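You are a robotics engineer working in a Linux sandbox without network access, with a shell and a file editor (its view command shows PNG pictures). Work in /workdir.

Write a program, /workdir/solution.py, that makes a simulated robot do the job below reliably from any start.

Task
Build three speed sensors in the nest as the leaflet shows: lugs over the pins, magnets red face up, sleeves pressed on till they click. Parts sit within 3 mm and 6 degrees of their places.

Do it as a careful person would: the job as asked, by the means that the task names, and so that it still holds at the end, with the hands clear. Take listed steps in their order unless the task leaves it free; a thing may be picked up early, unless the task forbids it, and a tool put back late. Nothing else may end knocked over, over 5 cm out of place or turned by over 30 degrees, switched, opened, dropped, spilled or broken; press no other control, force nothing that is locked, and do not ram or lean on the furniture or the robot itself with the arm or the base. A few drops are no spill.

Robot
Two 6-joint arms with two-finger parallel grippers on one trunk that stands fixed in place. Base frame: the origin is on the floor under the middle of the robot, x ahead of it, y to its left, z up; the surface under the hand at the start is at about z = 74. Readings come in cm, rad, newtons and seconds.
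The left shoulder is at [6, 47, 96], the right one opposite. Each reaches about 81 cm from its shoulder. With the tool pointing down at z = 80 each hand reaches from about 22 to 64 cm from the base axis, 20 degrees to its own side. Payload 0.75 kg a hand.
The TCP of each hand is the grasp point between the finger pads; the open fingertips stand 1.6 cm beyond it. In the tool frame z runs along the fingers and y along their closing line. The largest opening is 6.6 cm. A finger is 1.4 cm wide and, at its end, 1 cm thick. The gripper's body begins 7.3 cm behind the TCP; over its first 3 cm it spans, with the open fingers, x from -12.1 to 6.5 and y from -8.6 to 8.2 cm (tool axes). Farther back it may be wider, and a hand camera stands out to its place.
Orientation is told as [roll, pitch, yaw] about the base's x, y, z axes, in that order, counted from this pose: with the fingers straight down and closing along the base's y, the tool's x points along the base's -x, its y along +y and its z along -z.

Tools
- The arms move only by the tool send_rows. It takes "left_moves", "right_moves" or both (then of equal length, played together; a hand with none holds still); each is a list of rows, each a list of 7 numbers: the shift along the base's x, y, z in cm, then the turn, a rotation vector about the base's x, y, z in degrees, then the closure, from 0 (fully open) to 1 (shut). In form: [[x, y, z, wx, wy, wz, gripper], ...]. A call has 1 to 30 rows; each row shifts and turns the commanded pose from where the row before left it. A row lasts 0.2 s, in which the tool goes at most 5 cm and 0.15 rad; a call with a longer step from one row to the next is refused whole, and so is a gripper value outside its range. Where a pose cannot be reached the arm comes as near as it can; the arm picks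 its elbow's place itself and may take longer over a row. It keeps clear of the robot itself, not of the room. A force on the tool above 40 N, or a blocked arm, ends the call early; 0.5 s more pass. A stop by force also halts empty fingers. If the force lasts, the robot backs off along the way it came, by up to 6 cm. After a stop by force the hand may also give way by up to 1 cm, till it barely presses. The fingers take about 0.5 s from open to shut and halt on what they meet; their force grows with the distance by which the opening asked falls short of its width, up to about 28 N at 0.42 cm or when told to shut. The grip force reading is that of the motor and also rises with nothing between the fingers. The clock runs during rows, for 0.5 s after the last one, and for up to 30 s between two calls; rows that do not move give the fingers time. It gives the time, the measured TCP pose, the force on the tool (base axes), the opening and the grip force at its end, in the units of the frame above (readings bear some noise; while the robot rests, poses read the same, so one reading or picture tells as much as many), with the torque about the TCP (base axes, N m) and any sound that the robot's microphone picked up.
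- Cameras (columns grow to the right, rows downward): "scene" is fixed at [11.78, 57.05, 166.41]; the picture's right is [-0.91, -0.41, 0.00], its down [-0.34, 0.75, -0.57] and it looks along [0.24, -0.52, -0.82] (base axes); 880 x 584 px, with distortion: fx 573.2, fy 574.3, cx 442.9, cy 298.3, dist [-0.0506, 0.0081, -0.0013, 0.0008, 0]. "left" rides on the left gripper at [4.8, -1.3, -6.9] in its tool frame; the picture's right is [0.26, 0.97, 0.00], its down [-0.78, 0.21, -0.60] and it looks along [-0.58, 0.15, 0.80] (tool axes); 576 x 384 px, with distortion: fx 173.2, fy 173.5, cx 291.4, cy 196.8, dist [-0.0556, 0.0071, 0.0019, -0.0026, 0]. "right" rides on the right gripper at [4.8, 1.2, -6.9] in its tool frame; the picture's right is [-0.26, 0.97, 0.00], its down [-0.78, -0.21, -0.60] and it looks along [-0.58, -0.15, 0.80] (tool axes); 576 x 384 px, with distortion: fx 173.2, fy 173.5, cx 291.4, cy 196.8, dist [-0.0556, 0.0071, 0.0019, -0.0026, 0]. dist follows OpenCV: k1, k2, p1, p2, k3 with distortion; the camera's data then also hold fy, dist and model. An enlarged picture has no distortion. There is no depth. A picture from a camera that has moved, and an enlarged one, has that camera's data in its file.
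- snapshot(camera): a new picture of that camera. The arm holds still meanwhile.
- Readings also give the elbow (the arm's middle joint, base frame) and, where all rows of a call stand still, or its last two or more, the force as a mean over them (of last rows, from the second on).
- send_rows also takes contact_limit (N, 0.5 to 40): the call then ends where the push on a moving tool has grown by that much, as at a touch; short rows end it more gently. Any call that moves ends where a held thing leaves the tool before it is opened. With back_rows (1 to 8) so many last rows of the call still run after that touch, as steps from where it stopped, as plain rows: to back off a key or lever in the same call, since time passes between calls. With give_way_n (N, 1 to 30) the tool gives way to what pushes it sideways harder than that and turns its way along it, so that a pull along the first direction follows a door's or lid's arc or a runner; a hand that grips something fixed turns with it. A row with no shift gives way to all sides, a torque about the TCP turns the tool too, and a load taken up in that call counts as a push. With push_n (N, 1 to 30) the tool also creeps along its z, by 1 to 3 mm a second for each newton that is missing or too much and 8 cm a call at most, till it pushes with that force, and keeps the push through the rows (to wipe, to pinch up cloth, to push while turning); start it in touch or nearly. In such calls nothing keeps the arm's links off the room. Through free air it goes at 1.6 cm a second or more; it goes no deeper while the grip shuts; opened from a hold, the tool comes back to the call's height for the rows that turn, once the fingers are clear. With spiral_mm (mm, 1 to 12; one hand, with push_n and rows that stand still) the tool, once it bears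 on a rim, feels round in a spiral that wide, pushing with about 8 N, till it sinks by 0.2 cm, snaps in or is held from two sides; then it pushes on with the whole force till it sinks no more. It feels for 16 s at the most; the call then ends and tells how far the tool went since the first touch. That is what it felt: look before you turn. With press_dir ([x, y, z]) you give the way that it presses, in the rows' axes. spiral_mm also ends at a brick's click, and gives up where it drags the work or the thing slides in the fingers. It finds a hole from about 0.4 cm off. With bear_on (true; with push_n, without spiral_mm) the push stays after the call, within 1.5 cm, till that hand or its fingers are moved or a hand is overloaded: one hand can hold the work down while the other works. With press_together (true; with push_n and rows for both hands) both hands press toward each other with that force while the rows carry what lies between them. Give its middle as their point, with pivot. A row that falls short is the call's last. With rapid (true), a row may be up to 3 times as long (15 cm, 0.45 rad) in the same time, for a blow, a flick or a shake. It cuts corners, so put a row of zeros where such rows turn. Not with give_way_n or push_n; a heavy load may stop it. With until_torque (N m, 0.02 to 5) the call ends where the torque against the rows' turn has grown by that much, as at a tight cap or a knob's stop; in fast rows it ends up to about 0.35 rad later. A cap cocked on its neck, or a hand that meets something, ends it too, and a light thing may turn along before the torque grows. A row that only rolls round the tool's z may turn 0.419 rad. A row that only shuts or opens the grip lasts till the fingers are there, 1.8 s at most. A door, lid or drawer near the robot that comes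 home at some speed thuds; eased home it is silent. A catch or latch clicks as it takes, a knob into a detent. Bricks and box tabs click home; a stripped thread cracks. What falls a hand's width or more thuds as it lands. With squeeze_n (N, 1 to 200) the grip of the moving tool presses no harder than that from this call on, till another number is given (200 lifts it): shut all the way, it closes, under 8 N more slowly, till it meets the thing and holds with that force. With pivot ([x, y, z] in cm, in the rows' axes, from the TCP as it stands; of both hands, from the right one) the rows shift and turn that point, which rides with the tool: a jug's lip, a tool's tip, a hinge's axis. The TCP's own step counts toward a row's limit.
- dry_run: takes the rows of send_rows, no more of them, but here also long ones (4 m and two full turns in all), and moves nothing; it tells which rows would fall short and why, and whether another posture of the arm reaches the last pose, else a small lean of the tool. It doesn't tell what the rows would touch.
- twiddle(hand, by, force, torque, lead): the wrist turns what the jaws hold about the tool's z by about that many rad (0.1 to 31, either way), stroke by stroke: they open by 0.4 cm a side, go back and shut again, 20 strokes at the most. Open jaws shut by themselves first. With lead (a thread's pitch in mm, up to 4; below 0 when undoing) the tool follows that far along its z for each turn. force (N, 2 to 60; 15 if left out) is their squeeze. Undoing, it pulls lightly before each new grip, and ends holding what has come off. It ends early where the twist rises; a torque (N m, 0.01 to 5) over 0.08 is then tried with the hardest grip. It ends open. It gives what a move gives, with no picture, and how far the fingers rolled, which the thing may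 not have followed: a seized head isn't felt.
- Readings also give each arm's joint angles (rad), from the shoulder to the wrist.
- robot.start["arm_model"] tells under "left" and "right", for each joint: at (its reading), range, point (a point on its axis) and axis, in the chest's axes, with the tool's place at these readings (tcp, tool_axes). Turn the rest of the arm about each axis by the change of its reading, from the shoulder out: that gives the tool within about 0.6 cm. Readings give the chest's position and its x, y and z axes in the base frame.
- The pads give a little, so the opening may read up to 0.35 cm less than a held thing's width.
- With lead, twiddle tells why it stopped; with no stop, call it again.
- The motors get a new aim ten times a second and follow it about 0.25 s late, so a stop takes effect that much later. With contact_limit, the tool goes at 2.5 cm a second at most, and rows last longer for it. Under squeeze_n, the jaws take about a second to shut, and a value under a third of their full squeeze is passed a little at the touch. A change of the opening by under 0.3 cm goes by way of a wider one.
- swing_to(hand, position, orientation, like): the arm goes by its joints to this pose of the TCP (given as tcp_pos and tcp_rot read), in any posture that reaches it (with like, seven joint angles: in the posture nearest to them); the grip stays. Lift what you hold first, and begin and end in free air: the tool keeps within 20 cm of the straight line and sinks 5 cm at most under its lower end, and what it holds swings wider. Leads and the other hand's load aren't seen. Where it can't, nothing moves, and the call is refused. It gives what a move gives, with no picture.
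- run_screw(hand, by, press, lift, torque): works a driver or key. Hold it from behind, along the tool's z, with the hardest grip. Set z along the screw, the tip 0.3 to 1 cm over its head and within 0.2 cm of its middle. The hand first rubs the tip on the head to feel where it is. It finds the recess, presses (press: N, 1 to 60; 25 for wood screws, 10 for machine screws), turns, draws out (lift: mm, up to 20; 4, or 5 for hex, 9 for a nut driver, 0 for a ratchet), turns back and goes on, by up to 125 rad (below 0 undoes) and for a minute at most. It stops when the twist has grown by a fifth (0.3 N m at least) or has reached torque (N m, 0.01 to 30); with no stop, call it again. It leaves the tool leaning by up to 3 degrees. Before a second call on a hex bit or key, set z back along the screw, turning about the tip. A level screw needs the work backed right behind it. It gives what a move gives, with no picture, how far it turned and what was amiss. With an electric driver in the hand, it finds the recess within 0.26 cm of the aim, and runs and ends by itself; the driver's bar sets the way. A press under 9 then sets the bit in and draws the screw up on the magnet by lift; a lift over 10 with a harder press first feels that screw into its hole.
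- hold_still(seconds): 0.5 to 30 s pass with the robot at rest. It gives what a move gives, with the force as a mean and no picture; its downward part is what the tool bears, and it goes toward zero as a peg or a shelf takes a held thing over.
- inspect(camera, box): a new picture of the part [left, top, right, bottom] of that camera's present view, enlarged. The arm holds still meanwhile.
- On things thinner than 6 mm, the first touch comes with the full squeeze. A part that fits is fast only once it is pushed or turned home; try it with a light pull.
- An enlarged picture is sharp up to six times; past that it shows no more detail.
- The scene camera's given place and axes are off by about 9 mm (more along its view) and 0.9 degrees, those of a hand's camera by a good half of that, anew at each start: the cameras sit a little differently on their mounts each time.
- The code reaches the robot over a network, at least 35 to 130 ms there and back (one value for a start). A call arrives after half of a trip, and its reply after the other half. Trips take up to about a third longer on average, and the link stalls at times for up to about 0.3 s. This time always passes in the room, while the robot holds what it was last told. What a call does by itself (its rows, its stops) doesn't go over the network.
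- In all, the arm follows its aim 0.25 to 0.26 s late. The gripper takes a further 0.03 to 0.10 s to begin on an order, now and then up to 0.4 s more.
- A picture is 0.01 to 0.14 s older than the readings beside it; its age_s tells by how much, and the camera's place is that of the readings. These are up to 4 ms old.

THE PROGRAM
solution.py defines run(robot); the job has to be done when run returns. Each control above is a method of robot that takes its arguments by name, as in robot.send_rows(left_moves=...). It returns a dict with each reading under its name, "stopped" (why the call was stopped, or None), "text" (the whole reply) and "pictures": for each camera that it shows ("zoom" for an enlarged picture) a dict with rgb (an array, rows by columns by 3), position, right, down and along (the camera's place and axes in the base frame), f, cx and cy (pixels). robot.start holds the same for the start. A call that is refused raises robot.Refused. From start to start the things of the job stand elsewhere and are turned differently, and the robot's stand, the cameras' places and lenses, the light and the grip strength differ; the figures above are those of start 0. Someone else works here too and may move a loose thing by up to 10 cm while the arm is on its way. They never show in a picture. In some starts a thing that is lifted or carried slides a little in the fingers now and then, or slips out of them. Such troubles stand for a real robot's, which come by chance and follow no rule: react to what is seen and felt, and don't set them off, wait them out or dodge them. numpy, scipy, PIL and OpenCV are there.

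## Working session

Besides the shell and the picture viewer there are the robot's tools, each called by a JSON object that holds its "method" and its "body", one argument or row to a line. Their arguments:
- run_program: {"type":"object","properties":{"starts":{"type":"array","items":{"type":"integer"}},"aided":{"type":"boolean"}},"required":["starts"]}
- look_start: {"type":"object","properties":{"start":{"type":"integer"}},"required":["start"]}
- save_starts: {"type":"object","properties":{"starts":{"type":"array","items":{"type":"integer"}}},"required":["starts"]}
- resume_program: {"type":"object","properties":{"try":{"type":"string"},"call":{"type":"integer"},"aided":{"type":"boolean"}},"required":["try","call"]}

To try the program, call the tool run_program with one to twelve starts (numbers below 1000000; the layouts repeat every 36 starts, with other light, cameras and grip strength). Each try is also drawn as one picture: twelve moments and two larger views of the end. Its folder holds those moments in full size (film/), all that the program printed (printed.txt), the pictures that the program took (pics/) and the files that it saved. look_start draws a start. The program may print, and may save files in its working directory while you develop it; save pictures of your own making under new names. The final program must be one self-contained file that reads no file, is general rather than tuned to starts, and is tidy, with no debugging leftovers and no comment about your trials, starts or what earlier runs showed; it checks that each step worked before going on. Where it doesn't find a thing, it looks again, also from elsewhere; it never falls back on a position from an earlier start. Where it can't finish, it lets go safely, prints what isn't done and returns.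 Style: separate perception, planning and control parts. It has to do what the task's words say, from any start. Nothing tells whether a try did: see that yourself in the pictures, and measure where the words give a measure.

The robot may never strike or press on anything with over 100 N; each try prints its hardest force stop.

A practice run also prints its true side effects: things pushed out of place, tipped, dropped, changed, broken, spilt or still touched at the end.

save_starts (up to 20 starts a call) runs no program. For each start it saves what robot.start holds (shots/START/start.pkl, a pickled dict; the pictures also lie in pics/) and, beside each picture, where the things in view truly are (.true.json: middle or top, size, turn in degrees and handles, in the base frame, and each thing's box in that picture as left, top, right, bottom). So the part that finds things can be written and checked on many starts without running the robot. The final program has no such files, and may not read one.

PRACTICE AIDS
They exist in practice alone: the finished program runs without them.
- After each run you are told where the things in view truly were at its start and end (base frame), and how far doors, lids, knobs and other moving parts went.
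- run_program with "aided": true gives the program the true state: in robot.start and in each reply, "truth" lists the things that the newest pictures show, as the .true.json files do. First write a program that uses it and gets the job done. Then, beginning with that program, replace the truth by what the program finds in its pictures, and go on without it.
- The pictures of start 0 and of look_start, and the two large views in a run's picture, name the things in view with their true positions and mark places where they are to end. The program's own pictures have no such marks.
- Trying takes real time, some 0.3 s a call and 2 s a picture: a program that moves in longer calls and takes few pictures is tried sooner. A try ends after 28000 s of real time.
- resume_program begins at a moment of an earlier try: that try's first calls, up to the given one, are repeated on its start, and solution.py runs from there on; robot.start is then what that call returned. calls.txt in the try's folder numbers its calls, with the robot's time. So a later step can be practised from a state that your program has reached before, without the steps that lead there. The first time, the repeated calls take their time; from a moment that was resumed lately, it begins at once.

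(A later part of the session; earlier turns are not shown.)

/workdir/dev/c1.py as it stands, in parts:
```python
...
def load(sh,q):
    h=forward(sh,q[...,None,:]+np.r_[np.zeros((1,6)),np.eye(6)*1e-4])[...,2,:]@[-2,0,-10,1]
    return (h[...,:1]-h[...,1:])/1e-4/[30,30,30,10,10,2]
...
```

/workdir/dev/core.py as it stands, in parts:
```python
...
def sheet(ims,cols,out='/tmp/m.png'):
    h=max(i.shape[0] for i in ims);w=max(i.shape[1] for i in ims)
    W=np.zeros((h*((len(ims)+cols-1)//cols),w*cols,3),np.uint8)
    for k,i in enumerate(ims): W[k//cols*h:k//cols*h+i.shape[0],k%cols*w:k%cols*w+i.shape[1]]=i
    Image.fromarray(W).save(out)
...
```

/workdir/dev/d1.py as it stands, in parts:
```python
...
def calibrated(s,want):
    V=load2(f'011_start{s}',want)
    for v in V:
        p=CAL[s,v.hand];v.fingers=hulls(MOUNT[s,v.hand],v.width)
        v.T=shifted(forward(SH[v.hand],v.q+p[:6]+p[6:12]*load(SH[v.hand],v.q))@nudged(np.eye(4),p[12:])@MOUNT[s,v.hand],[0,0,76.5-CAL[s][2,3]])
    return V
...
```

```bash
cd /workdir; cat src/c_solid.py src/e_vision.py
```

```text
# ======================================================================================
# SHAPES: how things look (edges, colours) and what room they take (bodies)
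# ======================================================================================

def arc(radius, z, count, centre=(0, 0), start=0.0, end=2 * np.pi):
    """Edge points with their tangents (n x 6) on a level circle."""
    a = start + (np.arange(count) + 0.5) / count * (end - start)
    return np.c_[centre[0] + radius * np.cos(a), centre[1] + radius * np.sin(a), np.full(count, z),
                 -np.sin(a), np.cos(a), np.zeros(count)]


def line(a, b, count):
    a, b = np.asarray(a, float), np.asarray(b, float)
    share = (np.arange(count)[:, None] + 0.5) / count
    return np.c_[a + share * (b - a), np.tile(unit(b - a), (count, 1))]


def rectangle(hx, hy, corner, z, step, centre=(0, 0)):
    """The straight edges of a level rectangle with rounded corners."""
    x, y = hx - corner, hy - corner
    nx, ny = (max(2, round(2 * half / step)) for half in (x, y))
    sides = [line([s * hx, -y, z], [s * hx, y, z], ny) for s in (1, -1)]
    sides += [line([-x, s * hy, z], [x, s * hy, z], nx) for s in (1, -1)]
    return np.vstack(sides) + [*centre, 0, 0, 0, 0]


def teardrop(radius, small, length, z):
    """The outline round a circle and a smaller one that lies `length` along -x."""
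    a = np.pi - np.arccos((radius - small) / length)
    flanks = [line(radius * direction(s * a) + [0, 0, z], small * direction(s * a) + [-length, 0, z], 10)
              for s in (1, -1)]
    return np.vstack([arc(radius, z, 28, (0, 0), -a, a), arc(small, z, 10, (-length, 0), a, 2 * np.pi - a),
                      *flanks])


def tube(radius, low, high, bore=0.0, centre=(0, 0)):
    return (*centre, radius, radius, radius, low, high, bore or -1e3)


def block(hx, hy, low, high, corner=0.0, centre=(0, 0)):
    return (*centre, hx, hy, corner, low, high, -1e3)


class Solid:
    """A rigid thing in its own frame.

    creases: edges fixed on it; walls: (radius, low, high, x) of cylinders, whose outline moves
    with the eye; bodies: tubes and blocks; marks: points on it, by colour; skin: how deep an
    edge may lie in the bodies and still show.
    """
    SIGHT_STEPS = np.cumsum(np.linspace(0.06, 0.5, 20))

    def __init__(self, creases, bodies, walls=(), marks=None, skin=0.03):
        self.creases, self.walls, self.skin = np.vstack(creases), walls, skin
        self.bodies = np.array(bodies, np.float32)
        self.marks = {name: np.vstack(points)[:, :3] for name, points in (marks or {}).items()}
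        low = (self.bodies[:, [0, 1, 5]] - self.bodies[:, [2, 3, 5]] * [1, 1, 0]).min(0)
        high = (self.bodies[:, [0, 1, 6]] + self.bodies[:, [2, 3, 6]] * [1, 1, 0]).max(0)
        self.middle, self.half = (low + high) / 2, (high - low) / 2
        self.radius = float(np.linalg.norm(self.creases[:, :3] - self.middle, axis=1).max())

    def distance(self, points):
        """Signed distance of points from the surface."""
        cx, cy, hx, hy, corner, low, high, bore = self.bodies.T
        p = np.asarray(points, np.float32)[..., None]
        x, y, z = p[..., 0, :] - cx, p[..., 1, :] - cy, p[..., 2, :]
        a, b = np.abs(x) - (hx - corner), np.abs(y) - (hy - corner)
        side = np.sqrt(np.maximum(a, 0) ** 2 + np.maximum(b, 0) ** 2) + np.minimum(np.maximum(a, b), 0)
        side, end = np.maximum(side - corner, bore - np.sqrt(x * x + y * y)), np.maximum(low - z, z - high)
        outside = np.sqrt(np.maximum(side, 0) ** 2 + np.maximum(end, 0) ** 2)
        return (outside + np.minimum(np.maximum(side, end), 0)).min(-1)

    def shows(self, points, eye):
        rays = points[:, None] + unit(eye - points)[:, None] * self.SIGHT_STEPS[:, None]
        return self.distance(rays).min(1) > -self.skin

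    def all_edges(self, eye):
        edges = [self.creases]
        for radius, low, high, x in self.walls:
            sight = eye[:2] - [x, 0]
            spread = np.arccos(min(radius / (norm(sight) + 1e-9), 1))
            for side in (1, -1):
                foot = x * EX + radius * direction(heading(sight) + side * spread)
                edges.append(line(foot + low * UP, foot + high * UP, max(3, round(6 * (high - low)))))
        return np.vstack(edges)

    def edges(self, eye, every=1):
        """The edges that an eye sees."""
        edges = self.all_edges(eye)[::every]
        return edges[self.shows(edges[:, :3], eye)]

    def behind(self, other, height):
        """The same solid, partly hidden by another one that stands at `height` on its axis."""
        both = copy.copy(self)
        both.bodies = np.vstack([self.bodies, other.bodies + np.float32([0, 0, 0, 0, 0, height, height, 0])])
        return both


# ======================================================================================
# PERCEPTION: pictures and the fitting of shapes to them
# ======================================================================================

def ramp(x, zero, one):
    return np.clip((x - zero) / (one - zero), 0, 1)


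def colour_shares(rgb, bright):
    """How well pixels match each named colour, from 0 to 1; `bright` is the picture's level."""
    r, g, b = np.moveaxis(np.log(rgb + 8), -1, 0)
    warm, yellow, level = r - g, g - b, rgb.max(-1) / bright
    blue = ramp(b - r, 0.06, 0.2)
    plain = ramp(np.abs(warm) + np.abs(yellow), 0.6, 0.4)
    return {"red": ramp(warm, 0.4, 0.65) * ramp(yellow, 0.45, 0.3),
            "copper": ramp(warm, 0.3, 0.45) * ramp(yellow, 0.3, 0.45),
            "green": ramp(warm, -0.3, -0.5) * ramp(yellow, 0.1, 0.3),
            "brass": ramp(warm, 0.45, 0.35) * ramp(warm, -0.15, -0.05) * ramp(yellow, 0.25, 0.45),
            "dark": ramp(level, 0.62, 0.45) * ramp(b - r, 0.36, 0.22) * plain,
            "pale": ramp(level, 0.45, 0.6) * (1 - blue) * plain,
            "blue": blue * ramp(yellow, 0.05, -0.02)}


def sample(image, u, cubic=False):
    """Values of an image at pixel places u (rows x columns x 2)."""
    return cv2.remap(image, u.astype(np.float32), None, cv2.INTER_CUBIC if cubic else cv2.INTER_LINEAR,
                     borderMode=cv2.BORDER_REPLICATE)


class View:
    """An enlarged picture, with the camera's pose T and the fingers that stand in its way."""

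    def __init__(self, picture, T, fingers=()):
        self.image = cv2.GaussianBlur(np.asarray(picture["rgb"], np.float32), (0, 0), 0.7)
        self.bright = float(np.percentile(self.image[::8, ::8].max(-1), 70)) + 1
        self.f, self.centre = picture["f"], np.array([picture["cx"], picture["cy"]])
        self.size = np.array(self.image.shape[1::-1])
        self.T, self.fingers = T, fingers

    @property
    def eye(self):
        return self.T[:3, 3]

    def local(self, points):
        return (points - self.eye) @ self.T[:3, :3]

    def pixels(self, local):
        return self.f * local[..., :2] / np.maximum(local[..., 2:], 0.3) + self.centre

    def scale(self, point):
        """Pixels per cm at a point."""
        return self.f / max(self.local(point)[2], 1.0)

    def sees(self, local):
        """Which points, in the camera's frame, lie in the picture and not behind a finger."""
        u = self.pixels(local)
        return (u > 3).all(-1) & (u < self.size - 4).all(-1) & (local[..., 2] > 1) \
            & ~behind_hulls(local, self.fingers)

    def find_edges(self, u, normal, reach):
        """Distance along the normals to the likeliest edge near each pixel, and its contrast."""
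        steps = np.arange(-reach - 1.5, reach + 1.6, 0.5)
        across = u[:, None] + normal[:, None] * steps[:, None]
        along = normal[:, None, ::-1] * [1, -1]
        profile = sum(sample(self.image, across + k * along, True) for k in (-1, 0, 1)) / 3
        slope = np.linalg.norm(profile[:, 2:] - profile[:, :-2], axis=2)
        peak = (slope[:, 1:-1] >= slope[:, 2:]) & (slope[:, 1:-1] > slope[:, :-2])
        gain = 200 / (profile.mean((1, 2)) + 70)
        merit = peak * np.minimum(slope[:, 1:-1] * gain[:, None], 20)
        merit *= np.exp(-0.5 * (steps[2:-2] / (0.6 * reach)) ** 2)
        best, rows = merit.argmax(1), np.arange(len(u))
        a, b, c = (slope[rows, best + k] for k in range(3))
        place = steps[best + 2] + 0.25 * np.clip((a - c) / (a - 2 * b + c - 1e-6), -1, 1)
        return place, b * gain * (merit.max(1) > 0)

    def match(self, solid, T, drift, reach):
        """Gaps between the solid's edges and the picture's: gap, weight, and the gap's derivatives."""
        edges = solid.edges(apply(inv(T), self.eye))
        points = apply(T, edges[:, :3])
        keep = self.sees(self.local(points))
        if keep.sum() < 4:
            return np.zeros(0), np.zeros(0), np.zeros((0, 6)), np.zeros((0, 2))
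        points, tangents = points[keep], edges[keep, 3:] @ T[:3, :3].T
        local = self.local(points)
        u = self.pixels(local)
        normal = unit(self.pixels(self.local(points + 0.01 * tangents)) - u)[:, ::-1] * [-1, 1]
        gap, contrast = self.find_edges(u + drift, normal, reach)
        pull = np.c_[normal, -(normal * local[:, :2]).sum(1) / local[:, 2]] * self.f / local[:, 2:]
        pull = pull @ self.T[:3, :3].T
        lever = points - apply(T, solid.middle)
        return gap, ramp(contrast, 2, 10), np.c_[pull, np.cross(lever, pull)], normal

    def colours(self, solid, T):
        """For each colour of the solid, how well its marks in sight match."""
        found = {}
        for name, marks in solid.marks.items():
            local = self.local(apply(T, marks[solid.shows(marks, apply(inv(T), self.eye))]))
            local = local[self.sees(local)]
            if len(local):
                found[name] = colour_shares(sample(self.image, self.pixels(local)[None])[0], self.bright)[name]
        return found


def behind_hulls(points, hulls):
    """Whether the way from the origin to each point crosses a convex hull (rows n, d: n.x <= d)."""
    hidden = np.zeros(points.shape[:-1], bool)
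    for hull in hulls:
        rate = points @ hull[:, :3].T + 1e-9
        share = hull[:, 3] / rate
        hidden |= np.where(rate < 0, share, 0).max(-1) < np.where(rate > 0, share, 1).min(-1).clip(None, 1)
    return hidden


@dataclass
class Fit:
    """A pose of a solid, with the shares of its edges and of its colours that the pictures bear out."""
    T: np.ndarray
    edges: float = 0.0
    colour: float = 0.0
    count: int = 0

    @property
    def merit(self):
        return self.edges * (0.25 + 0.75 * self.colour)


def refine(views, solid, T, reaches, spread=(1.0, 0.2), slack=0.06):
    """Moves a solid till its edges lie on those of the pictures.

    reaches: how far to look for edges, in pixels, round by round; spread: how far (cm, rad) the
    first pose may be off; slack: how far (cm) the pictures may disagree among themselves.
    """
    middle = pose(None, solid.middle)
    first, drifts = T @ middle, np.zeros((len(views), 2))
    slacks = [(slack if len(views) > 1 else 1e-4) * view.scale(first[:3, 3]) for view in views]
    stiffness = 1 / np.r_[np.repeat(spread, 6 // len(spread)), np.repeat(slacks, 2)] ** 2
    for reach in reaches:
        gaps, weights, rows = [], [], []
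        for i, view in enumerate(views):
            gap, weight, by_pose, by_drift = view.match(solid, T, drifts[i], reach)
            row = np.zeros((len(gap), len(stiffness)))
            row[:, :6], row[:, 6 + 2 * i:8 + 2 * i] = by_pose, by_drift
            gaps.append(gap), weights.append(weight), rows.append(row)
        gap, weight, J = np.concatenate(gaps), np.concatenate(weights), np.vstack(rows)
        if len(gap) < 8:
            return Fit(T)
        back, left = np.r_[difference(first, T @ middle), -drifts.ravel()], gap
        for share in (0.6, 0.4, 0.3, 0.3):
            trust = weight / (1 + (left / max(share * reach, 0.7)) ** 2) ** 2
            step = np.linalg.solve(J.T * trust @ J + np.diag(stiffness), J.T @ (trust * gap) + stiffness * back)
            left = gap - J @ step
        T, drifts = nudged(T @ middle, step[:6]) @ inv(middle), drifts + step[6:].reshape(-1, 2)
    seen = [view.colours(solid, T) for view in views]
    groups = [np.concatenate([s[name] for s in seen if name in s]) for name in set().union(*seen)]
    colour = sum(g.sum() for g in groups) / sum(len(g) for g in groups) if groups else 1.0
    return Fit(T, float(np.mean((np.abs(left) < 1) & (weight > 0.15))), float(colour), len(gap))


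class Sheet:
    """A picture laid flat on a plane: cell by cell the edges' directions and the colours.

    The cells cover `half` = (hx, hy) cm each way from the origin of `plane`, in its x and y.
    """
    FINE = 3

    def __init__(self, view, plane, half, cell):
        self.view, self.plane, self.cell = view, plane, cell
        self.middle = np.ceil(np.asarray(half) / cell).astype(int)
        axes = [(np.arange((2 * n + 1) * self.FINE) - (n * self.FINE + 1)) * cell / self.FINE
                for n in self.middle]
        to_camera = (inv(view.T) @ plane).astype(np.float32)
        local = axes[0].astype(np.float32)[:, None, None] * to_camera[:3, 0] \
            + axes[1].astype(np.float32)[None, :, None] * to_camera[:3, 1] + to_camera[:3, 3]
        blur = 0.4 * view.scale(plane[:3, 3]) * cell / self.FINE
        image = cv2.GaussianBlur(view.image, (0, 0), blur) if blur > 0.6 else view.image
        flat = sample(image, view.pixels(local))
        self.points = apply(view.T, local[1::self.FINE, 1::self.FINE])
        valid = view.sees(local[1::self.FINE, 1::self.FINE]).astype(np.uint8)
        self.valid = cv2.erode(valid, np.ones((3, 3), np.uint8)).astype(np.float32)
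        gx, gy = cv2.Sobel(flat, -1, 0, 1) / 8, cv2.Sobel(flat, -1, 1, 0) / 8
        xx, xy, yy = ((a * b).sum(-1) for a, b in ((gx, gx), (gx, gy), (gy, gy)))
        floor = ((flat.mean(-1) + 70) / 50) ** 2
        field = self.pooled(np.dstack([yy - xx, -2 * xy]) / (xx + yy + floor)[..., None])
        field = cv2.GaussianBlur(field * self.valid[..., None], (0, 0), 0.7)
        self.field = field[..., 0] + 1j * field[..., 1]
        self.rgb = self.pooled(flat)
        self.colours = {name: share * self.valid for name, share in colour_shares(self.rgb, view.bright).items()}

    def pooled(self, image):
        return cv2.resize(image, None, fx=1 / self.FINE, fy=1 / self.FINE, interpolation=cv2.INTER_AREA)

    def cells(self, points):
        """Where points fall on the sheet, seen from the camera, in cells from its middle."""
        to_plane = inv(self.plane)
        eye, points = apply(to_plane, self.view.eye), apply(to_plane, points)
        depth = np.maximum((eye[2] - points[:, 2:]) / eye[2], 0.05)
        return (eye[:2] + (points[:, :2] - eye[:2]) / depth) / self.cell

    def slid(self, layer, cells, weights, reach):
        """The weighted sum of a layer over some cells, for every shift of up to `reach` cells."""
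        cells = np.round(cells).astype(int)
        inside = (np.abs(cells) <= self.middle - reach).all(1)
        corners = cells[inside] + self.middle - reach
        windows = np.lib.stride_tricks.sliding_window_view(layer, (2 * reach + 1,) * 2)
        return np.tensordot(weights[inside].astype(layer.dtype), windows[corners[:, 0], corners[:, 1]], 1).real

    def support(self, solid, T, reach, every):
        """How well the sheet bears out the solid at T, for every shift along the plane."""
        eye = apply(inv(T), self.view.eye)
        edges = solid.edges(eye, every)
        cells = self.cells(apply(T, edges[:, :3]))
        run = (self.cells(apply(T, edges[:, :3] + 0.01 * edges[:, 3:])) - cells) @ [1, 1j]
        total = self.slid(self.field, cells, np.exp(-2j * np.angle(run)) / max(len(edges), 20), reach)
        marks = {name: points[solid.shows(points, eye)] for name, points in solid.marks.items()}
        count = sum(len(points) for points in marks.values())
        for name, points in marks.items():
            weights = np.full(len(points), 0.3 / max(count, 1))
            total = total + self.slid(self.colours[name], self.cells(apply(T, points)), weights, reach)
        return total


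def hunt(views, solid, poses, radius, cell, keep=4, spread=(1.0, 0.2), axes=np.eye(3)):
    """The best fit of a solid near any of the poses, each slid by up to `radius` along the x and
    y of `axes`; `cell` is the coarseness of that search."""
    centre = np.mean([apply(T, solid.middle) for T in poses], 0)
    reach = int(np.ceil(radius / cell))
    half = radius + 1.4 * solid.radius + 2 * cell
    sheets = [Sheet(view, pose(axes, centre), (half, half), cell) for view in views]
    found = []
    for T in poses:
        total = sum(sheet.support(solid, T, reach, 2) for sheet in sheets)
        best = np.array(np.unravel_index(total.argmax(), total.shape))
        found.append((total.max(), shifted(T, axes[:, :2] @ (best - reach) * cell)))
    found.sort(key=lambda item: -item[0])
    wide = 2.2 * cell * np.mean([view.scale(centre) for view in views])
    reaches = [max(wide * share, 2.5) for share in (1, 0.7, 0.45, 0.25)] + [2]
    fits = [refine(views, solid, T, reaches, spread) for _, T in found[:keep]]
    return max(fits, key=lambda fit: fit.merit)
```

```bash
cd /workdir; cat dev/core.py dev/c1.py dev/d1.py
```

```text
import pickle,json,glob,time,sys
from PIL import Image
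for f in sorted(glob.glob('/workdir/src/*.py')): exec(compile(open(f).read(),f,'exec'))
np.set_printoptions(precision=3,suppress=True,linewidth=170)
def sheet(ims,cols,out='/tmp/m.png'):
    h=max(i.shape[0] for i in ims);w=max(i.shape[1] for i in ims)
    W=np.zeros((h*((len(ims)+cols-1)//cols),w*cols,3),np.uint8)
    for k,i in enumerate(ims): W[k//cols*h:k//cols*h+i.shape[0],k%cols*w:k%cols*w+i.shape[1]]=i
    Image.fromarray(W).save(out)
def draw(v,solid,T,k=1,crop=None,text=None,im=None,col=(255,255,0)):
    if im is None: im=cv2.resize((255*(v.image.clip(0,255)/255.)**.7).astype(np.uint8),None,fx=k,fy=k,interpolation=cv2.INTER_CUBIC)
    L=v.local(apply(T,solid.edges(apply(inv(T),v.eye))[:,:3]))
    for u in v.pixels(L[v.sees(L)]): cv2.circle(im,tuple(np.round(((u+.5)*k-.5)*16).astype(int)),14,col,-1,cv2.LINE_AA,4)
    if crop:
        c=v.pixels(v.local(apply(T,solid.middle)))*k;im=cv2.getRectSubPix(im,(crop,crop),tuple(map(float,c)))
    if text: cv2.putText(im,text,(3,14),0,.45,(255,0,255),1)
    return im
SH={'left':np.array([6,47.,96]),'right':np.array([6,-47.,96])}
def campose(p):
    u,_,v=np.linalg.svd(np.array([p['right'],p['down'],p['along']]).T);return pose(u@v,p['position'])
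def load2(run,want=lambda t:True):
    log=pickle.load(open(f'/workdir/runs/{run}/log.pkl','rb'));o=[];n=2;F=sorted(glob.glob(f'/workdir/runs/{run}/pics/*.png'));st=log[0][2]
    M={h:inv(pose(Rotation.from_euler('xyz',st[h+'_tcp_rot']).as_matrix()@DOWN,st[h+'_tcp_pos']))@campose(st['pictures'][h]) for h in SH}
    for k,c,d in log:
        if k in('move','start'): last=d;continue
        n+=1
        if k.startswith('zoom') and want(d['tag']):
            p=d['pictures']['zoom'];h=k[5:];v=View(dict(p,rgb=np.array(Image.open(F[n]).convert('RGB'))),campose(p));v.hand=h;v.width=last[h+'_width'];v.tag=d['tag']
            v.q=inverse(SH[h],v.T@inv(M[h]));v.M=M[h];o.append(v)
    return o
from core import *
FD,MOUNT=pickle.load(open('finger.pkl','rb'))
def nest_solid():
    cr=[rectangle(5.0,11.25,.6,0,.45,(-.8,0)),rectangle(5.48,11.7,.8,-1.55,.9,(-.8,0))];bd=[block(5,11.25,-2.3,0,.6,(-.8,0)),block(5.48,11.7,-2.3,-1.55,.8,(-.8,0))]
    for y in(-7.5,0,7.5): cr+=[rectangle(.84,1.04,.3,0,.2,(0,y)),rectangle(.69,.89,.2,-.18,.25,(0,y)),arc(.2,.76,8,(-2.3,y))]
    cr+=[arc(.42,.07,10,(x-.8,y)) for x in(-4,4) for y in(-10.2,10.2)]
    return Solid(cr,bd,marks={'dark':[[[x,y+d,-.1] for y in(-7.5,0,7.5) for x in(-.2,.2) for d in(-.3,.3)]]},skin=.22)
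NEST=nest_solid()
def load(sh,q):
    h=forward(sh,q[...,None,:]+np.r_[np.zeros((1,6)),np.eye(6)*1e-4])[...,2,:]@[-2,0,-10,1]
    return (h[...,:1]-h[...,1:])/1e-4/[30,30,30,10,10,2]
def diffs(A,B): return np.c_[A[:,:3,3]-B[:,:3,3],rotvec(A[:,:3,:3]@np.swapaxes(B[:,:3,:3],1,2))]
from scipy.optimize import least_squares
N0={4:(46.1,-8),19:(41.1,-8),10:(41.1,-13),18:(46.1,-3),14:(46.1,-13),7:(46.1,-3)}
def hulls(M,w):
    d=type('D',(),FD);o=[]
    for s in(1,-1):
        H=np.array([[0,0,1,d.zt],[0,-s,-d.sy,-w/2-d.sy*d.zt],[1,0,d.sa,d.xa+d.sa*d.zt],[-1,0,d.sb,-d.xb+d.sb*d.zt],[0,s,d.st+d.sy,w/2+d.t0+(d.st+d.sy)*d.zt],[0,0,-1,7]]);H[:,3]+=.05
        o.append(np.c_[H[:,:3]@M[:3,:3],H[:,3]-H[:,:3]@M[:3,3]])
    return o
if __name__=='__main__':
  out={}
  for s in N0:
    V=load2(f'011_start{s}',lambda t:t=='nest');t0=time.time();O={h:[] for h in SH};sc=[]
    for v in V:
        v.fingers=hulls(MOUNT[s,v.hand],v.width);v.T=forward(SH[v.hand],v.q)@MOUNT[s,v.hand]
        f=hunt([v],NEST,[pose(spin(2,a*DEG),[*N0[s],76.3+dz]) for a in(-6,-3,0,3,6) for dz in(-1.5,0,1.5)],5,.4,3,(2,.1));sc.append(f.edges)
        if f.edges>.45: O[v.hand].append((v.q,inv(v.T)@f.T))
    print(s,round(time.time()-t0,1),np.round(sc,2))
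    Q={h:np.array([o[0] for o in O[h]]) for h in SH};C={h:np.array([o[1] for o in O[h]]) for h in SH};L={h:load(SH[h],Q[h]) for h in SH}
    sig=np.r_[[.02,.01,.01,.05,.05,.05],[1e-5,.003,.003,.004,.004,.002],[.15]*3,[.005]*3]
    def res(x):
        N=pose(spin(2,x[3]*.05),np.r_[N0[s],76.3]+x[:3]*3);r=[]
        for i,h in enumerate(SH):
            p=x[4+18*i:22+18*i]*sig;P=forward(SH[h],Q[h]+p[:6]+p[6:12]*L[h])@nudged(np.eye(4),p[12:])@MOUNT[s,h]@C[h]
            r.append(diffs(P,N[None])/[.07,.07,.07,.003,.003,.002])
        return np.r_[np.vstack(r).ravel(),x]
    r=least_squares(res,np.zeros(40),max_nfev=10);x=r.x;print('   res',r.fun[:-40].reshape(-1,6).std(0),'nest',np.r_[N0[s],76.3]+x[:3]*3,x[3]*.05/DEG)
    for i,h in enumerate(SH):
        p=x[4+18*i:22+18*i]*sig;print('   ',np.round(p[:6]*1e3),np.round(p[6:12]*1e3),p[12:15].round(2),(p[15:]/DEG).round(2));out[s,h]=p
    out[s]=pose(spin(2,x[3]*.05),np.r_[N0[s],76.3]+x[:3]*3)
  pickle.dump(out,open('calib.pkl','wb'))
from c1 import *
CAL=pickle.load(open('calib.pkl','rb'))
def calibrated(s,want):
    V=load2(f'011_start{s}',want)
    for v in V:
        p=CAL[s,v.hand];v.fingers=hulls(MOUNT[s,v.hand],v.width)
        v.T=shifted(forward(SH[v.hand],v.q+p[:6]+p[6:12]*load(SH[v.hand],v.q))@nudged(np.eye(4),p[12:])@MOUNT[s,v.hand],[0,0,76.5-CAL[s][2,3]])
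    return V
def head(D):
    d=type('D',(),D)
    cr=[teardrop(d.R,d.r,d.L,z) for z in(0,d.t)]+[arc(r,z,14,(-d.L,0)) for r in(d.e0,d.e1) for z in(0,d.t)]
    cr+=[arc(d.br,d.t,24),arc(d.br,d.bh-d.bc,24),arc(d.pr,d.bh,10),arc(d.tr,d.ph,8),rectangle(d.px,d.py,.15,-d.pd,.25),rectangle(d.px,d.py,.15,0,.25)]
    cr+=[line([x*(d.px-.04),y*(d.py-.04),-d.pd],[x*(d.px-.04),y*(d.py-.04),0],8) for x in(1,-1) for y in(1,-1)]
    bd=[tube(d.R+(d.r-d.R)*k,0,d.t,centre=(-d.L*k,0)) for k in(0,.25,.5,.75,1)]+[tube(d.br,0,d.bh-d.bc),tube(d.br-d.bc,0,d.bh),tube(d.pr,0,d.ph-.1),block(d.px,d.py,-d.pd,0,.15)]
    mk={'dark':[arc(1.25,z,8) for z in(0,d.t)]+[arc(d.R,.45,6,(0,0),-1.8,1.8),arc(d.br,1.6,8),arc(.6,d.bh,4),rectangle(d.px,d.py,.3,-.8,1)],'brass':[arc((d.e0+d.e1)/2,z,6,(-d.L,0)) for z in(0,d.t)]}
    return Solid(cr,bd,[(d.R,0,d.t,0),(d.r,0,d.t,-d.L),(d.br,d.t,d.bh-d.bc,0),(d.pr,d.bh,d.ph-.2,0)],mk)
def ring(D):
    d=type('D',(),D)
    return Solid([arc(d.ri,z,40) for z in(0,d.h)]+[arc(d.R,z,48) for z in(d.c,d.h-d.c)]+[arc(d.rt,d.h,40),arc(d.rt,0,40)],[tube(d.R,d.c,d.h-d.c,d.ri),tube(d.rt,0,d.h,d.ri)],[(d.R,d.c,d.h-d.c,0)],{'green':[arc(1.12,z,12) for z in(0,d.h)]})
def magnet(D):
    d=type('D',(),D)
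    return Solid([arc(d.ri,z,20) for z in(0,d.h)]+[arc(d.R,z,40) for z in(d.c,d.h-d.c)],[tube(d.R,d.c,d.h-d.c,d.ri),tube(d.R-d.c,0,d.h,d.ri)],[(d.R,d.c,d.h-d.c,0)],{'red':[arc(.6,d.h,12)],'dark':[arc(d.R,.35,8)]})
def coil(D):
    d=type('D',(),D)
    return Solid([arc(d.ri,z,20) for z in(0,d.h)]+[arc(d.R,z,40) for z in(0,d.t,d.h-d.t,d.h)],[tube(d.R,0,d.t,d.ri),tube(d.R,d.h-d.t,d.h,d.ri),tube(d.rw,0,d.h,d.ri)],[(d.rw,d.t,d.h-d.t,0)],{'copper':[arc(d.rw,z,10) for z in(.5,1.1)],'pale':[arc(.6,z,8) for z in(0,d.h)]})
def sleeve(D):
    d=type('D',(),D)
    return Solid([arc(d.R,z,48) for z in(0,d.g,d.h-d.c)]+[arc(d.rt,d.h,48),arc(d.ri,0,40)],[tube(d.R,0,d.h-d.c,d.ri),tube(d.rt,d.h-.2,d.h)],[(d.R,0,d.h-d.c,0)])
MK={'head':(head,dict(R=1.5,r=.75,L=2.3,t=.9,e0=.3,e1=.45,br=.95,bh=2.3,bc=.1,pr=.275,tr=.18,ph=5.,px=.65,py=.85,pd=1.5)),
'ring':(ring,dict(ri=1.,R=1.35,rt=1.27,h=.8,c=.15)),'magnet':(magnet,dict(ri=.335,R=.85,h=.8,c=.04)),'coil':(coil,dict(ri=.335,R=.85,h=1.6,t=.1,rw=.8)),'sleeve':(sleeve,dict(R=1.25,rt=1.13,h=3.55,c=.12,g=.55,ri=1.))}
def rest(solid,R,xy,floor):
    T=pose(R,np.r_[xy,0]-R@solid.middle);return shifted(T,[0,0,floor-apply(T,solid.creases[:,:3])[:,2].min()])
if __name__=='__main__':
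  G=[]
  for s in (4,19,10,18,14,7):
    V=calibrated(s,lambda t:isinstance(t,dict))
    for _,W in itertools.groupby(V,lambda v:str(v.tag)):
        W=list(W);t=W[0].tag;k=t['name'].split()[1];so=MK[k][0](MK[k][1]);t0=time.time()
        if (s,W[0].hand) in((10,'right'),(18,'right')): continue
        tl=t['tilt']*DEG;ys=np.arange(0,360,15)*DEG
        Rs=[spin(2,a)@spin(1,tl)@spin(2,b) for a in (ys if tl>.1 else [0]) for b in (ys[::(1 if tl<.1 else 2)] if k=='head' else [0])]
        f=hunt(W[:3],so,[rest(so,R,t['centre'][:2],fl) for R in Rs for fl in((74,74.8) if tl<.1 else (74,))],1.6,.18,8);f=refine(W,so,f.T,[6,4,3,2])
        print(s,k,t['centre'],t['tilt'],'->',apply(f.T,so.middle).round(2),round(angle(f.T[:3,2],UP)/DEG,1),round(f.edges,2),round(f.colour,2),round(time.time()-t0,1))
        G.append((s,k,W,f,t))
  pickle.dump([(s,k,[(v.image.round().clip(0,255).astype(np.uint8),v.f,v.centre,v.T,v.fingers) for v in W],f.T,f.edges,t) for s,k,W,f,t in G],open('/tmp/parts.pkl','wb'))
```

```bash
cd /workdir; cat dev/exp_base.py dev/e_data.py dev/f1.py dev/d2.py; cat mont.py
```

```text
import pickle
np.set_printoptions(precision=3,suppress=True,linewidth=170)
class X:
    "experiment helper"
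    def __init__(s,robot):
        s.robot=robot;s.r=robot.start;s.log=[];s.sh={'left':np.array([6,47.,96]),'right':np.array([6,-47.,96])}
        s.aim={h:shifted(s.T(h),[0,0,.9]) for h in s.sh};s.g={h:0. for h in s.sh};s.rec('start',s.r);s.truth={}
    def T(s,h): return pose(Rotation.from_euler('xyz',s.r[h+'_tcp_rot']).as_matrix()@DOWN,s.r[h+'_tcp_pos'])
    def q(s,h): return inverse(s.sh[h],s.T(h))
    def rec(s,kind,r):
        d={a:b for a,b in r.items() if a not in('pictures','text')}
        d['pictures']={c:{a:(b if a!='rgb' else b.shape) for a,b in p.items()} for c,p in r['pictures'].items()}
        s.log.append((kind,dict(s.aim),d))
    def rows(s,h,Ts,**kw):
        R=[]
        for T in Ts:
            d=difference(T,s.aim[h]);R.append(list(d[:3])+list(d[3:]/DEG)+[s.g[h]]);s.aim[h]=T
        for i in range(0,len(R),30): s.r=s.robot.send_rows(**{h+'_moves':R[i:i+30]},**kw)
        if s.r['stopped']: print('STOP',s.r['stopped'])
        s.rec('move',s.r)
    def go(s,h,T,hold=1):
        a,b=inverse(s.sh[h],s.aim[h]),inverse(s.sh[h],T)
        if joint_room(b)<0: print('unreachable',T[:3,3]);return False
        for n in range(1,200):
            Ts=forward(s.sh[h],a+(b-a)*np.linspace(0,1,n+1)[:,None]);D=np.array([difference(u,v) for u,v in zip(Ts[1:],Ts)])
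            if np.linalg.norm(D[:,:3],axis=1).max()<4 and np.linalg.norm(D[:,3:],axis=1).max()<.14: break
        s.rows(h,list(Ts[1:])+[T]*hold);return True
    def snap(s,c):
        r=s.robot.snapshot(camera=c);s.rec('snap',r);s.log[-1][2]['rgb']=r['pictures'][c]['rgb'];return r
    def zoom(s,c,box):
        r=s.robot.inspect(camera=c,box=[float(b) for b in box]);s.rec('zoom_'+c,r);s.log[-1][2]['rgb']=r['pictures']['zoom']['rgb'];return r
    def save(s): pickle.dump(s.log,open('log.pkl','wb'))
BODY=np.array([[x,y,z,1] for x,y,z in [(-12.1,3,-7.3),(-12.1,-3,-7.3),(6.5,3,-6.5),(6.5,-3,-6.5),(0,8.6,-7.3),(0,-8.6,-7.3),(.7,4.3,1.6),(-.7,-4.3,1.6),(.7,-4.3,1.6),(-.7,4.3,1.6)]])
def safe(T,z=82.5):
    P=(T@BODY.T).T;return (P[:,2]>z).all() and ((P[:,0]<55+(P[:,2]-74)*.45)|(np.abs(P[:,1])>38)).all() and P[:,0].min()>14
def run(robot):
    x=X(robot);rng=np.random.default_rng(1)
    M={h:inv(x.T(h))@pose(np.array([robot.start['pictures'][h][k] for k in('right','down','along')]).T,robot.start['pictures'][h]['position']) for h in x.sh}
    tr=robot.start['truth'];tr=tr if isinstance(tr,list) else tr['things']
    NEST={(48.5,34.):(46.1,-8)}
    def park(h):
        sg=1 if h=='left' else -1
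        x.go(h,shifted(x.aim[h],[0,0,max(0,96-x.aim[h][2,3])]));x.go(h,pose(tool_axes(0),[32,46*sg,104]))
    def zoom(h,P,half,tag):
        Y=apply(inv(x.T(h)@M[h]),P);c=robot.start['pictures'][h];u=Y[:2]/Y[2];u=u*(1-.05*u@u)*173.2+[c['cx'],c['cy']]
        r=min(max(half/Y[2]*173,32),190);u=np.clip(u,[1.5*r,r],[576-1.5*r,384-r])
        x.zoom(h,[u[0]-1.5*r,u[1]-r,u[0]+1.5*r,u[1]+r]);del x.log[-1][2]['rgb'];x.log[-1][2]['tag']=tag
    def views(h,P,n,D,half,tag,el=(40,85),lean=(-15,50),azr=150):
        C=[];rays=[]
        for i in range(3000):
            if len(C)>=n: break
            R=tool_axes(heading(P-x.sh[h])+rng.uniform(-azr,azr)*DEG,rng.uniform(*lean)*DEG)
            ray=R@unit([-np.tan(rng.uniform(4,18)*DEG),np.tan(rng.uniform(-28,28)*DEG),1])
            T=pose(R,P-ray*rng.uniform(*D)-R@M[h][:3,3]);q=inverse(x.sh[h],T)
            if joint_room(q)>.1 and safe(T) and el[0]<np.degrees(np.arcsin(-ray[2]))<el[1] and all(angle(ray,r)>.5*(1-i/3000) for r in rays): C.append((q,T));rays.append(ray)
        while C:
            a=x.q(h);C.sort(key=lambda c:np.abs(c[0]-a).max());q,T=C.pop(0)
            if not all(safe(t,81.5) for t in forward(x.sh[h],a+(q-a)*np.linspace(0,1,20)[:,None])):
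                x.go(h,shifted(x.aim[h],[-3,0,8]),0);x.go(h,shifted(T,[-3,0,8]),0)
            x.go(h,T);zoom(h,P,half,tag)
    for h,sg in(('left',1),('right',-1)): x.go(h,pose(tool_axes(0),[32,46*sg,104]))
    t2=x.snap('scene')['truth'];del x.log[-1][2]['rgb'];t2=t2 if isinstance(t2,list) else t2['things'];tr=tr+[t for t in t2 if all(t['centre']!=u['centre'] for u in tr)]
    b=[t for t in tr if 'board' in t['name']];print(len(tr))
    N=np.array(NESTS[min(NESTS,key=lambda k:min(norm(np.array(t['centre'][:2])-k) for t in tr if t['tilt']>5))])
    for h,o,sg in(('left','right',1),('right','left',-1)):
        park(o)
        views(h,N+[-.8,0,0],12,(22,32),11,'nest',(50,88),(-10,35),100)
        x.go(h,pose(tool_axes(0),[42,44*sg,86]))
        for g in(0,.2,.4,.6,.75):
            x.g[h]=g;x.rows(h,[x.aim[h]]*3);x.zoom(h,[180,110,390,250]);del x.log[-1][2]['rgb'];x.log[-1][2]['tag']='finger'
        x.g[h]=0;seen=set()
        for t in sorted(tr,key=lambda t:(t['tilt']<5,t['centre'][0])):
            if 'board' in t['name'] or t['name']=='leaflet' or t['centre'][1]*sg<0 or (t['name'] in seen and t['tilt']<5): continue
            if t['tilt']<5: seen.add(t['name'])
            views(h,np.array(t['centre']),5,(14,19),4.2 if 'head' in t['name'] else 3,t)
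        for X_ in(32,48,64):
            for Y_ in(8,26,44):
                views(h,np.array([X_,Y_*sg-3.,74]),1,(28,34),13,'survey',(50 if X_>60 else 65,90),(-10,35),50)
        x.go(h,pose(tool_axes(0,30*DEG),[42,14*sg,98]));x.snap(h);del x.log[-1][2]['rgb'];zoom(h,np.array([70,0,87.]),22,'leaflet')
    x.save()
NESTS={(34.8,2.7):(46.1,-8,76.3),(36.9,4.4):(41.1,-8,76.3),(33.9,-15.7):(41.1,-13,76.3),(48.3,12.7):(46.1,-3,76.3),(41.3,5.3):(46.1,-13,76.3),(35.3,-30.7):(46.1,-3,76.3)}
from vis0 import *
exec(open('../src/b_kin.py').read())
FD={'xa': 1.462, 'xb': 0.44, 'y0': 0.028, 't0': 0.129, 'sa': 0.188, 'sb': 0.366, 'st': 0.347, 'sy': 0.1, 'wx': 0.808, 'wz': -0.201, 'wa': 0.19, 'wb': 0.379,'zt':1.6}
def fingers(D,w):
    d=type('D',(),D);o=[]
    for s in(1,-1):
        P=lambda x,y,z:np.array([x,s*(w/2+d.y0+y+d.sy*(d.zt-z)),z])
        A,B,A2,W=P(d.xa,0,d.zt),P(d.xb,0,d.zt),P(d.xa,d.t0,d.zt),P(d.wx,0,d.wz);L=4.
        o+=[line(A,B,14),line(A,P(d.xa+d.sa*L,0,d.zt-L),14),line(B,P(d.xb-d.sb*L,0,d.zt-L),20),line(A2,P(d.xa+d.sa*L,d.t0+d.st*L,d.zt-L),20),
            line(W,P(d.wx+d.wa*2,0,d.wz-2),8),line(W,P(d.wx-d.wb*2,0,d.wz-2),8),line(A+(A2-A)*.3,A+(A2-A)*.8,1)]
    return np.vstack(o)
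NO=lambda P:np.ones(P.shape[:-1])
if __name__=='__main__':
  G=[]
  for s in (4,19,10,18,14,7):
    V,st=load2(f'011_start{s}')
    for h in('left','right'):
        W=[v for v in V if v.tag=='finger' and v.hand==h][:4];v=W[0]
        H=pose(Rotation.from_euler('xyz',st[h+'_tcp_rot']).as_matrix()@DOWN,st[h+'_tcp_pos']);M=inv(H)@View(dict(st['pictures'][h],rgb=v.rgb)).T
        G.append([W,inv(M),inv(M)]);W[0].name=(s,h)
  del V
  def width(v): return v.read[v.hand+'_width']
  D=FD
  for g in G:
    v=g[0][0];E=fingers(D,width(v));C=[]
    for dz in np.arange(-1.6,1.3,.3):
        T=slide(v,shifted(g[1],[0,0,dz]),E,70,4)[0];T,m=refine(v,T,lambda e:(E,NO),[16,10,6,4,2],(1,.05));C.append((m['score'],T))
    sc,g[1]=max(C,key=lambda c:c[0]);print(round(sc,2),end=' ')
  K=list(D)
  for reach in(8,6,5,4,3,3,2,2,1.5):
    rows=[];Hh=np.zeros((len(K)+6*len(G),)*2);b=np.zeros(len(Hh));rs=[]
    for gi,(W,T,T0) in enumerate(G):
        for v in W:
            w=width(v);E=fingers(D,w);Y,u,n=v.curve(T,E);m=v.inside(u)&(Y[:,2]>1);d,gr=v.edges(u,n,reach);wt=m*np.clip((gr-2)/10,0,1)/(1+(d/(.4*reach))**2)**2
            a=np.c_[n*v.f,-(n*v.f*Y[:,:2]).sum(1)/Y[:,2]]/Y[:,2:];J=np.zeros((len(E),len(Hh)))
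            J[:,len(K)+6*gi:len(K)+6*gi+6]=np.c_[a,np.cross(Y-T[:3,3],a)]
            for i,k in enumerate(K): J[:,i]=((apply(T,fingers(dict(D,**{k:D[k]+1e-4}),w)[:,:3])-Y)*a).sum(1)/1e-4
            Hh+=J.T*wt@J;b+=J.T@(wt*d);rs.append(d[wt>.3])
        L=1/np.array([.3,.3,.3,.006,.006,.006])**2*.1;i=slice(len(K)+6*gi,len(K)+6*gi+6);Hh[i,i]+=np.diag(L);b[i]+=L*difference(T0,T)
    Hh[np.arange(len(K)),np.arange(len(K))]+=[.01 for k in K];x=np.linalg.solve(Hh,b)
    D={k:D[k]+x[i] for i,k in enumerate(K)}
    for gi,g in enumerate(G): g[1]=nudged(g[1],x[len(K)+6*gi:][:6])
    if reach<2: print(reach,np.median(np.abs(np.concatenate(rs))).round(2),{k:round(float(a),3) for k,a in D.items()})
  for W,T,T0 in G: print(W[0].name,difference(inv(T),inv(T0))*[1,1,1,57.3,57.3,57.3])
  pickle.dump((D,{g[0][0].name:inv(g[1]) for g in G}),open('finger.pkl','wb'))
  sheet([draw(G[i][0][j],G[i][1],lambda e:(fingers(D,width(G[i][0][j])),NO)) for i,j in((0,0),(1,3),(8,2))],3)
from d1 import *
def mkview(a):
    v=View.__new__(View);v.image=a[0].astype(np.float32);v.f,v.centre,v.T,v.fingers=a[1:];v.size=np.array([576,384]);v.bright=float(np.percentile(v.image[::8,::8].max(-1),70))+1;return v
def fitdims(G,mk,D,reaches,fixed=()):
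    K=[k for k in D if k not in fixed]
    for reach in reaches:
        so=mk(D);sos=[mk(dict(D,**{k:D[k]+1e-4})) for k in K];H=np.eye(len(K))*100;b=np.zeros(len(K));sc=[]
        for g in G:
            W=g[0];f=refine(W,so,g[1],[reach+3,reach+1,reach]);T=g[1]=f.T;sc.append(f.edges)
            n=len(K)+6+3*len(W);A=np.zeros((n,n));c=np.zeros(n)
            for i,v0 in enumerate(W):
                f1=refine([v0],so,T,[reach+3,reach],(.07,.002));v=copy.copy(v0);v.T=T@inv(f1.T)@v0.T;v.T=shifted(v0.T,T[:3,3]-f1.T[:3,3]);sh=v.T[:3,3]-v0.T[:3,3]
                eye=apply(inv(T),v.eye);E=so.all_edges(eye);m=so.shows(E[:,:3],eye)&v.sees(v.local(apply(T,E[:,:3])))
                gap,w,J,nm=v.match(so,T,np.zeros(2),reach)
                if len(gap)!=m.sum(): continue
                w=w/(1+(gap/(.45*reach))**2)**2;R=np.zeros((len(gap),n));R[:,len(K):len(K)+6]=J;sl=slice(len(K)+6+3*i,len(K)+9+3*i);R[:,sl]=-J[:,:3]
                for j,s2 in enumerate(sos):
                    E2=s2.all_edges(eye)
                    if len(E2)==len(E): R[:,j]=(((E2-E)[m,:3]@T[:3,:3].T)*J[:,:3]).sum(1)/1e-4
                A+=R.T*w@R;c+=R.T@(w*gap);A[sl,sl]+=np.eye(3)/.05**2;c[sl]-=sh/.05**2
            k=len(K);A[k:k+6,k:k+6]+=np.eye(6);X=np.linalg.solve(A[k:,k:],A[k:,:k]);H+=A[:k,:k]-A[:k,k:]@X;b+=c[:k]-X.T@c[k:]
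        x=np.linalg.solve(H,b);D=dict(D,**{k:D[k]+a for k,a in zip(K,x)})
    print({k:round(float(a),3) for k,a in D.items()},np.sqrt(np.diag(np.linalg.inv(H)))*.5,np.round(sc,2));return D
if __name__=='__main__':
    P=pickle.load(open('/tmp/parts.pkl','rb'));ims=[];out={}
    for k,(mk,D) in MK.items():
        G=[[[mkview(a) for a in W],T] for s,kk,W,T,e,t in P if kk==k and e>.3]
        D=out[k]=fitdims(G,mk,D,[6,6,5,4,4,3,3,2,2,2])
        print('  lows',np.round([apply(T,mk(D).creases[:,:3])[:,2].min() for W,T in G],2))
        ims+=[draw(G[i][0][j],mk(D),G[i][1],1.2 if k in('head','sleeve') else 2,420) for i,j in((0,1),(1,2),(2,3),(-1,0))]
    sheet(ims,4);pickle.dump(out,open('dims.pkl','wb'))
import sys
from PIL import Image, ImageDraw
def mont(files,out='/tmp/m.png',cols=2,scale=1.0):
    ims=[Image.open(f).convert('RGB') for f in files]
    ims=[i.resize((int(i.width*scale),int(i.height*scale)),Image.LANCZOS) for i in ims]
    w=max(i.width for i in ims);h=max(i.height for i in ims)
    W=Image.new('RGB',(w*cols,h*((len(ims)+cols-1)//cols)))
    for k,i in enumerate(ims):
        ImageDraw.Draw(i).text((3,3),'/'.join(files[k].split('/')[-3:]),fill=(255,255,0))
        W.paste(i,((k%cols)*w,(k//cols)*h))
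    W.save(out)
if __name__=='__main__':
    mont(sys.argv[4:],sys.argv[1],int(sys.argv[2]),float(sys.argv[3]))
```

View /workdir/start0/pics/000_scene.png

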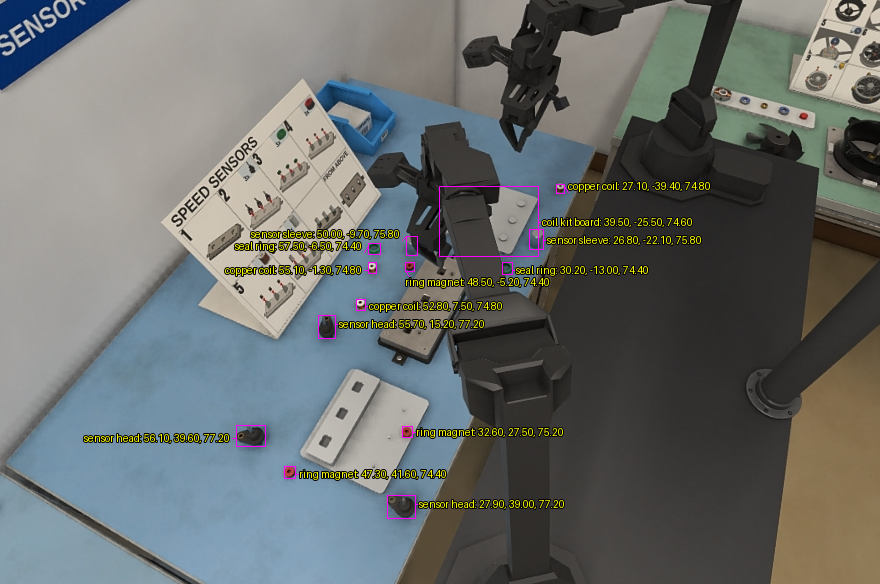

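```bash
cd /workdir/dev; export OMP_NUM_THREADS=1; cat > v1.py <<'E'
from d1 import *
V=calibrated(4,lambda t:t in('survey','leaflet'))
print(len(V))
sheet([cv2.resize(v.image.clip(0,255).astype(np.uint8),None,fx=.62,fy=.62,interpolation=cv2.INTER_AREA) for v in V],4)
E
python3 v1.py; python3 - <<'E'
import json,glob
for s in range(20):
    T=json.load(open(glob.glob(f'/workdir/shots/{s}/pics/*scene*.true.json')[0]))
    T=T if isinstance(T,list) else T['things']
    if s==0: print(T[0].keys(),[t['name'] for t in T])
    for t in T:
        if t['name']=='leaflet' and s<3: print(t)
        if 'board' in t['name'] and s<1: print(t)
E
```

```text
20
dict_keys(['name', 'centre', 'size', 'yaw', 'tilt', 'foot_top_z', 'box']) ['sensor head', 'seal ring', 'ring magnet', 'copper coil', 'sensor head', 'seal ring', 'ring magnet', 'copper coil', 'sensor head', 'seal ring', 'ring magnet', 'copper coil', 'sensor sleeve', 'sensor sleeve', 'sensor sleeve', 'coil kit board']
{'name': 'coil kit board', 'centre': [39.5, -25.5, 74.6], 'size': [18.0, 18.0, 1.2], 'yaw': -90.0, 'tilt': 0, 'foot_top_z': [74.0, 75.2], 'box': [439, 186, 538, 256]}
```

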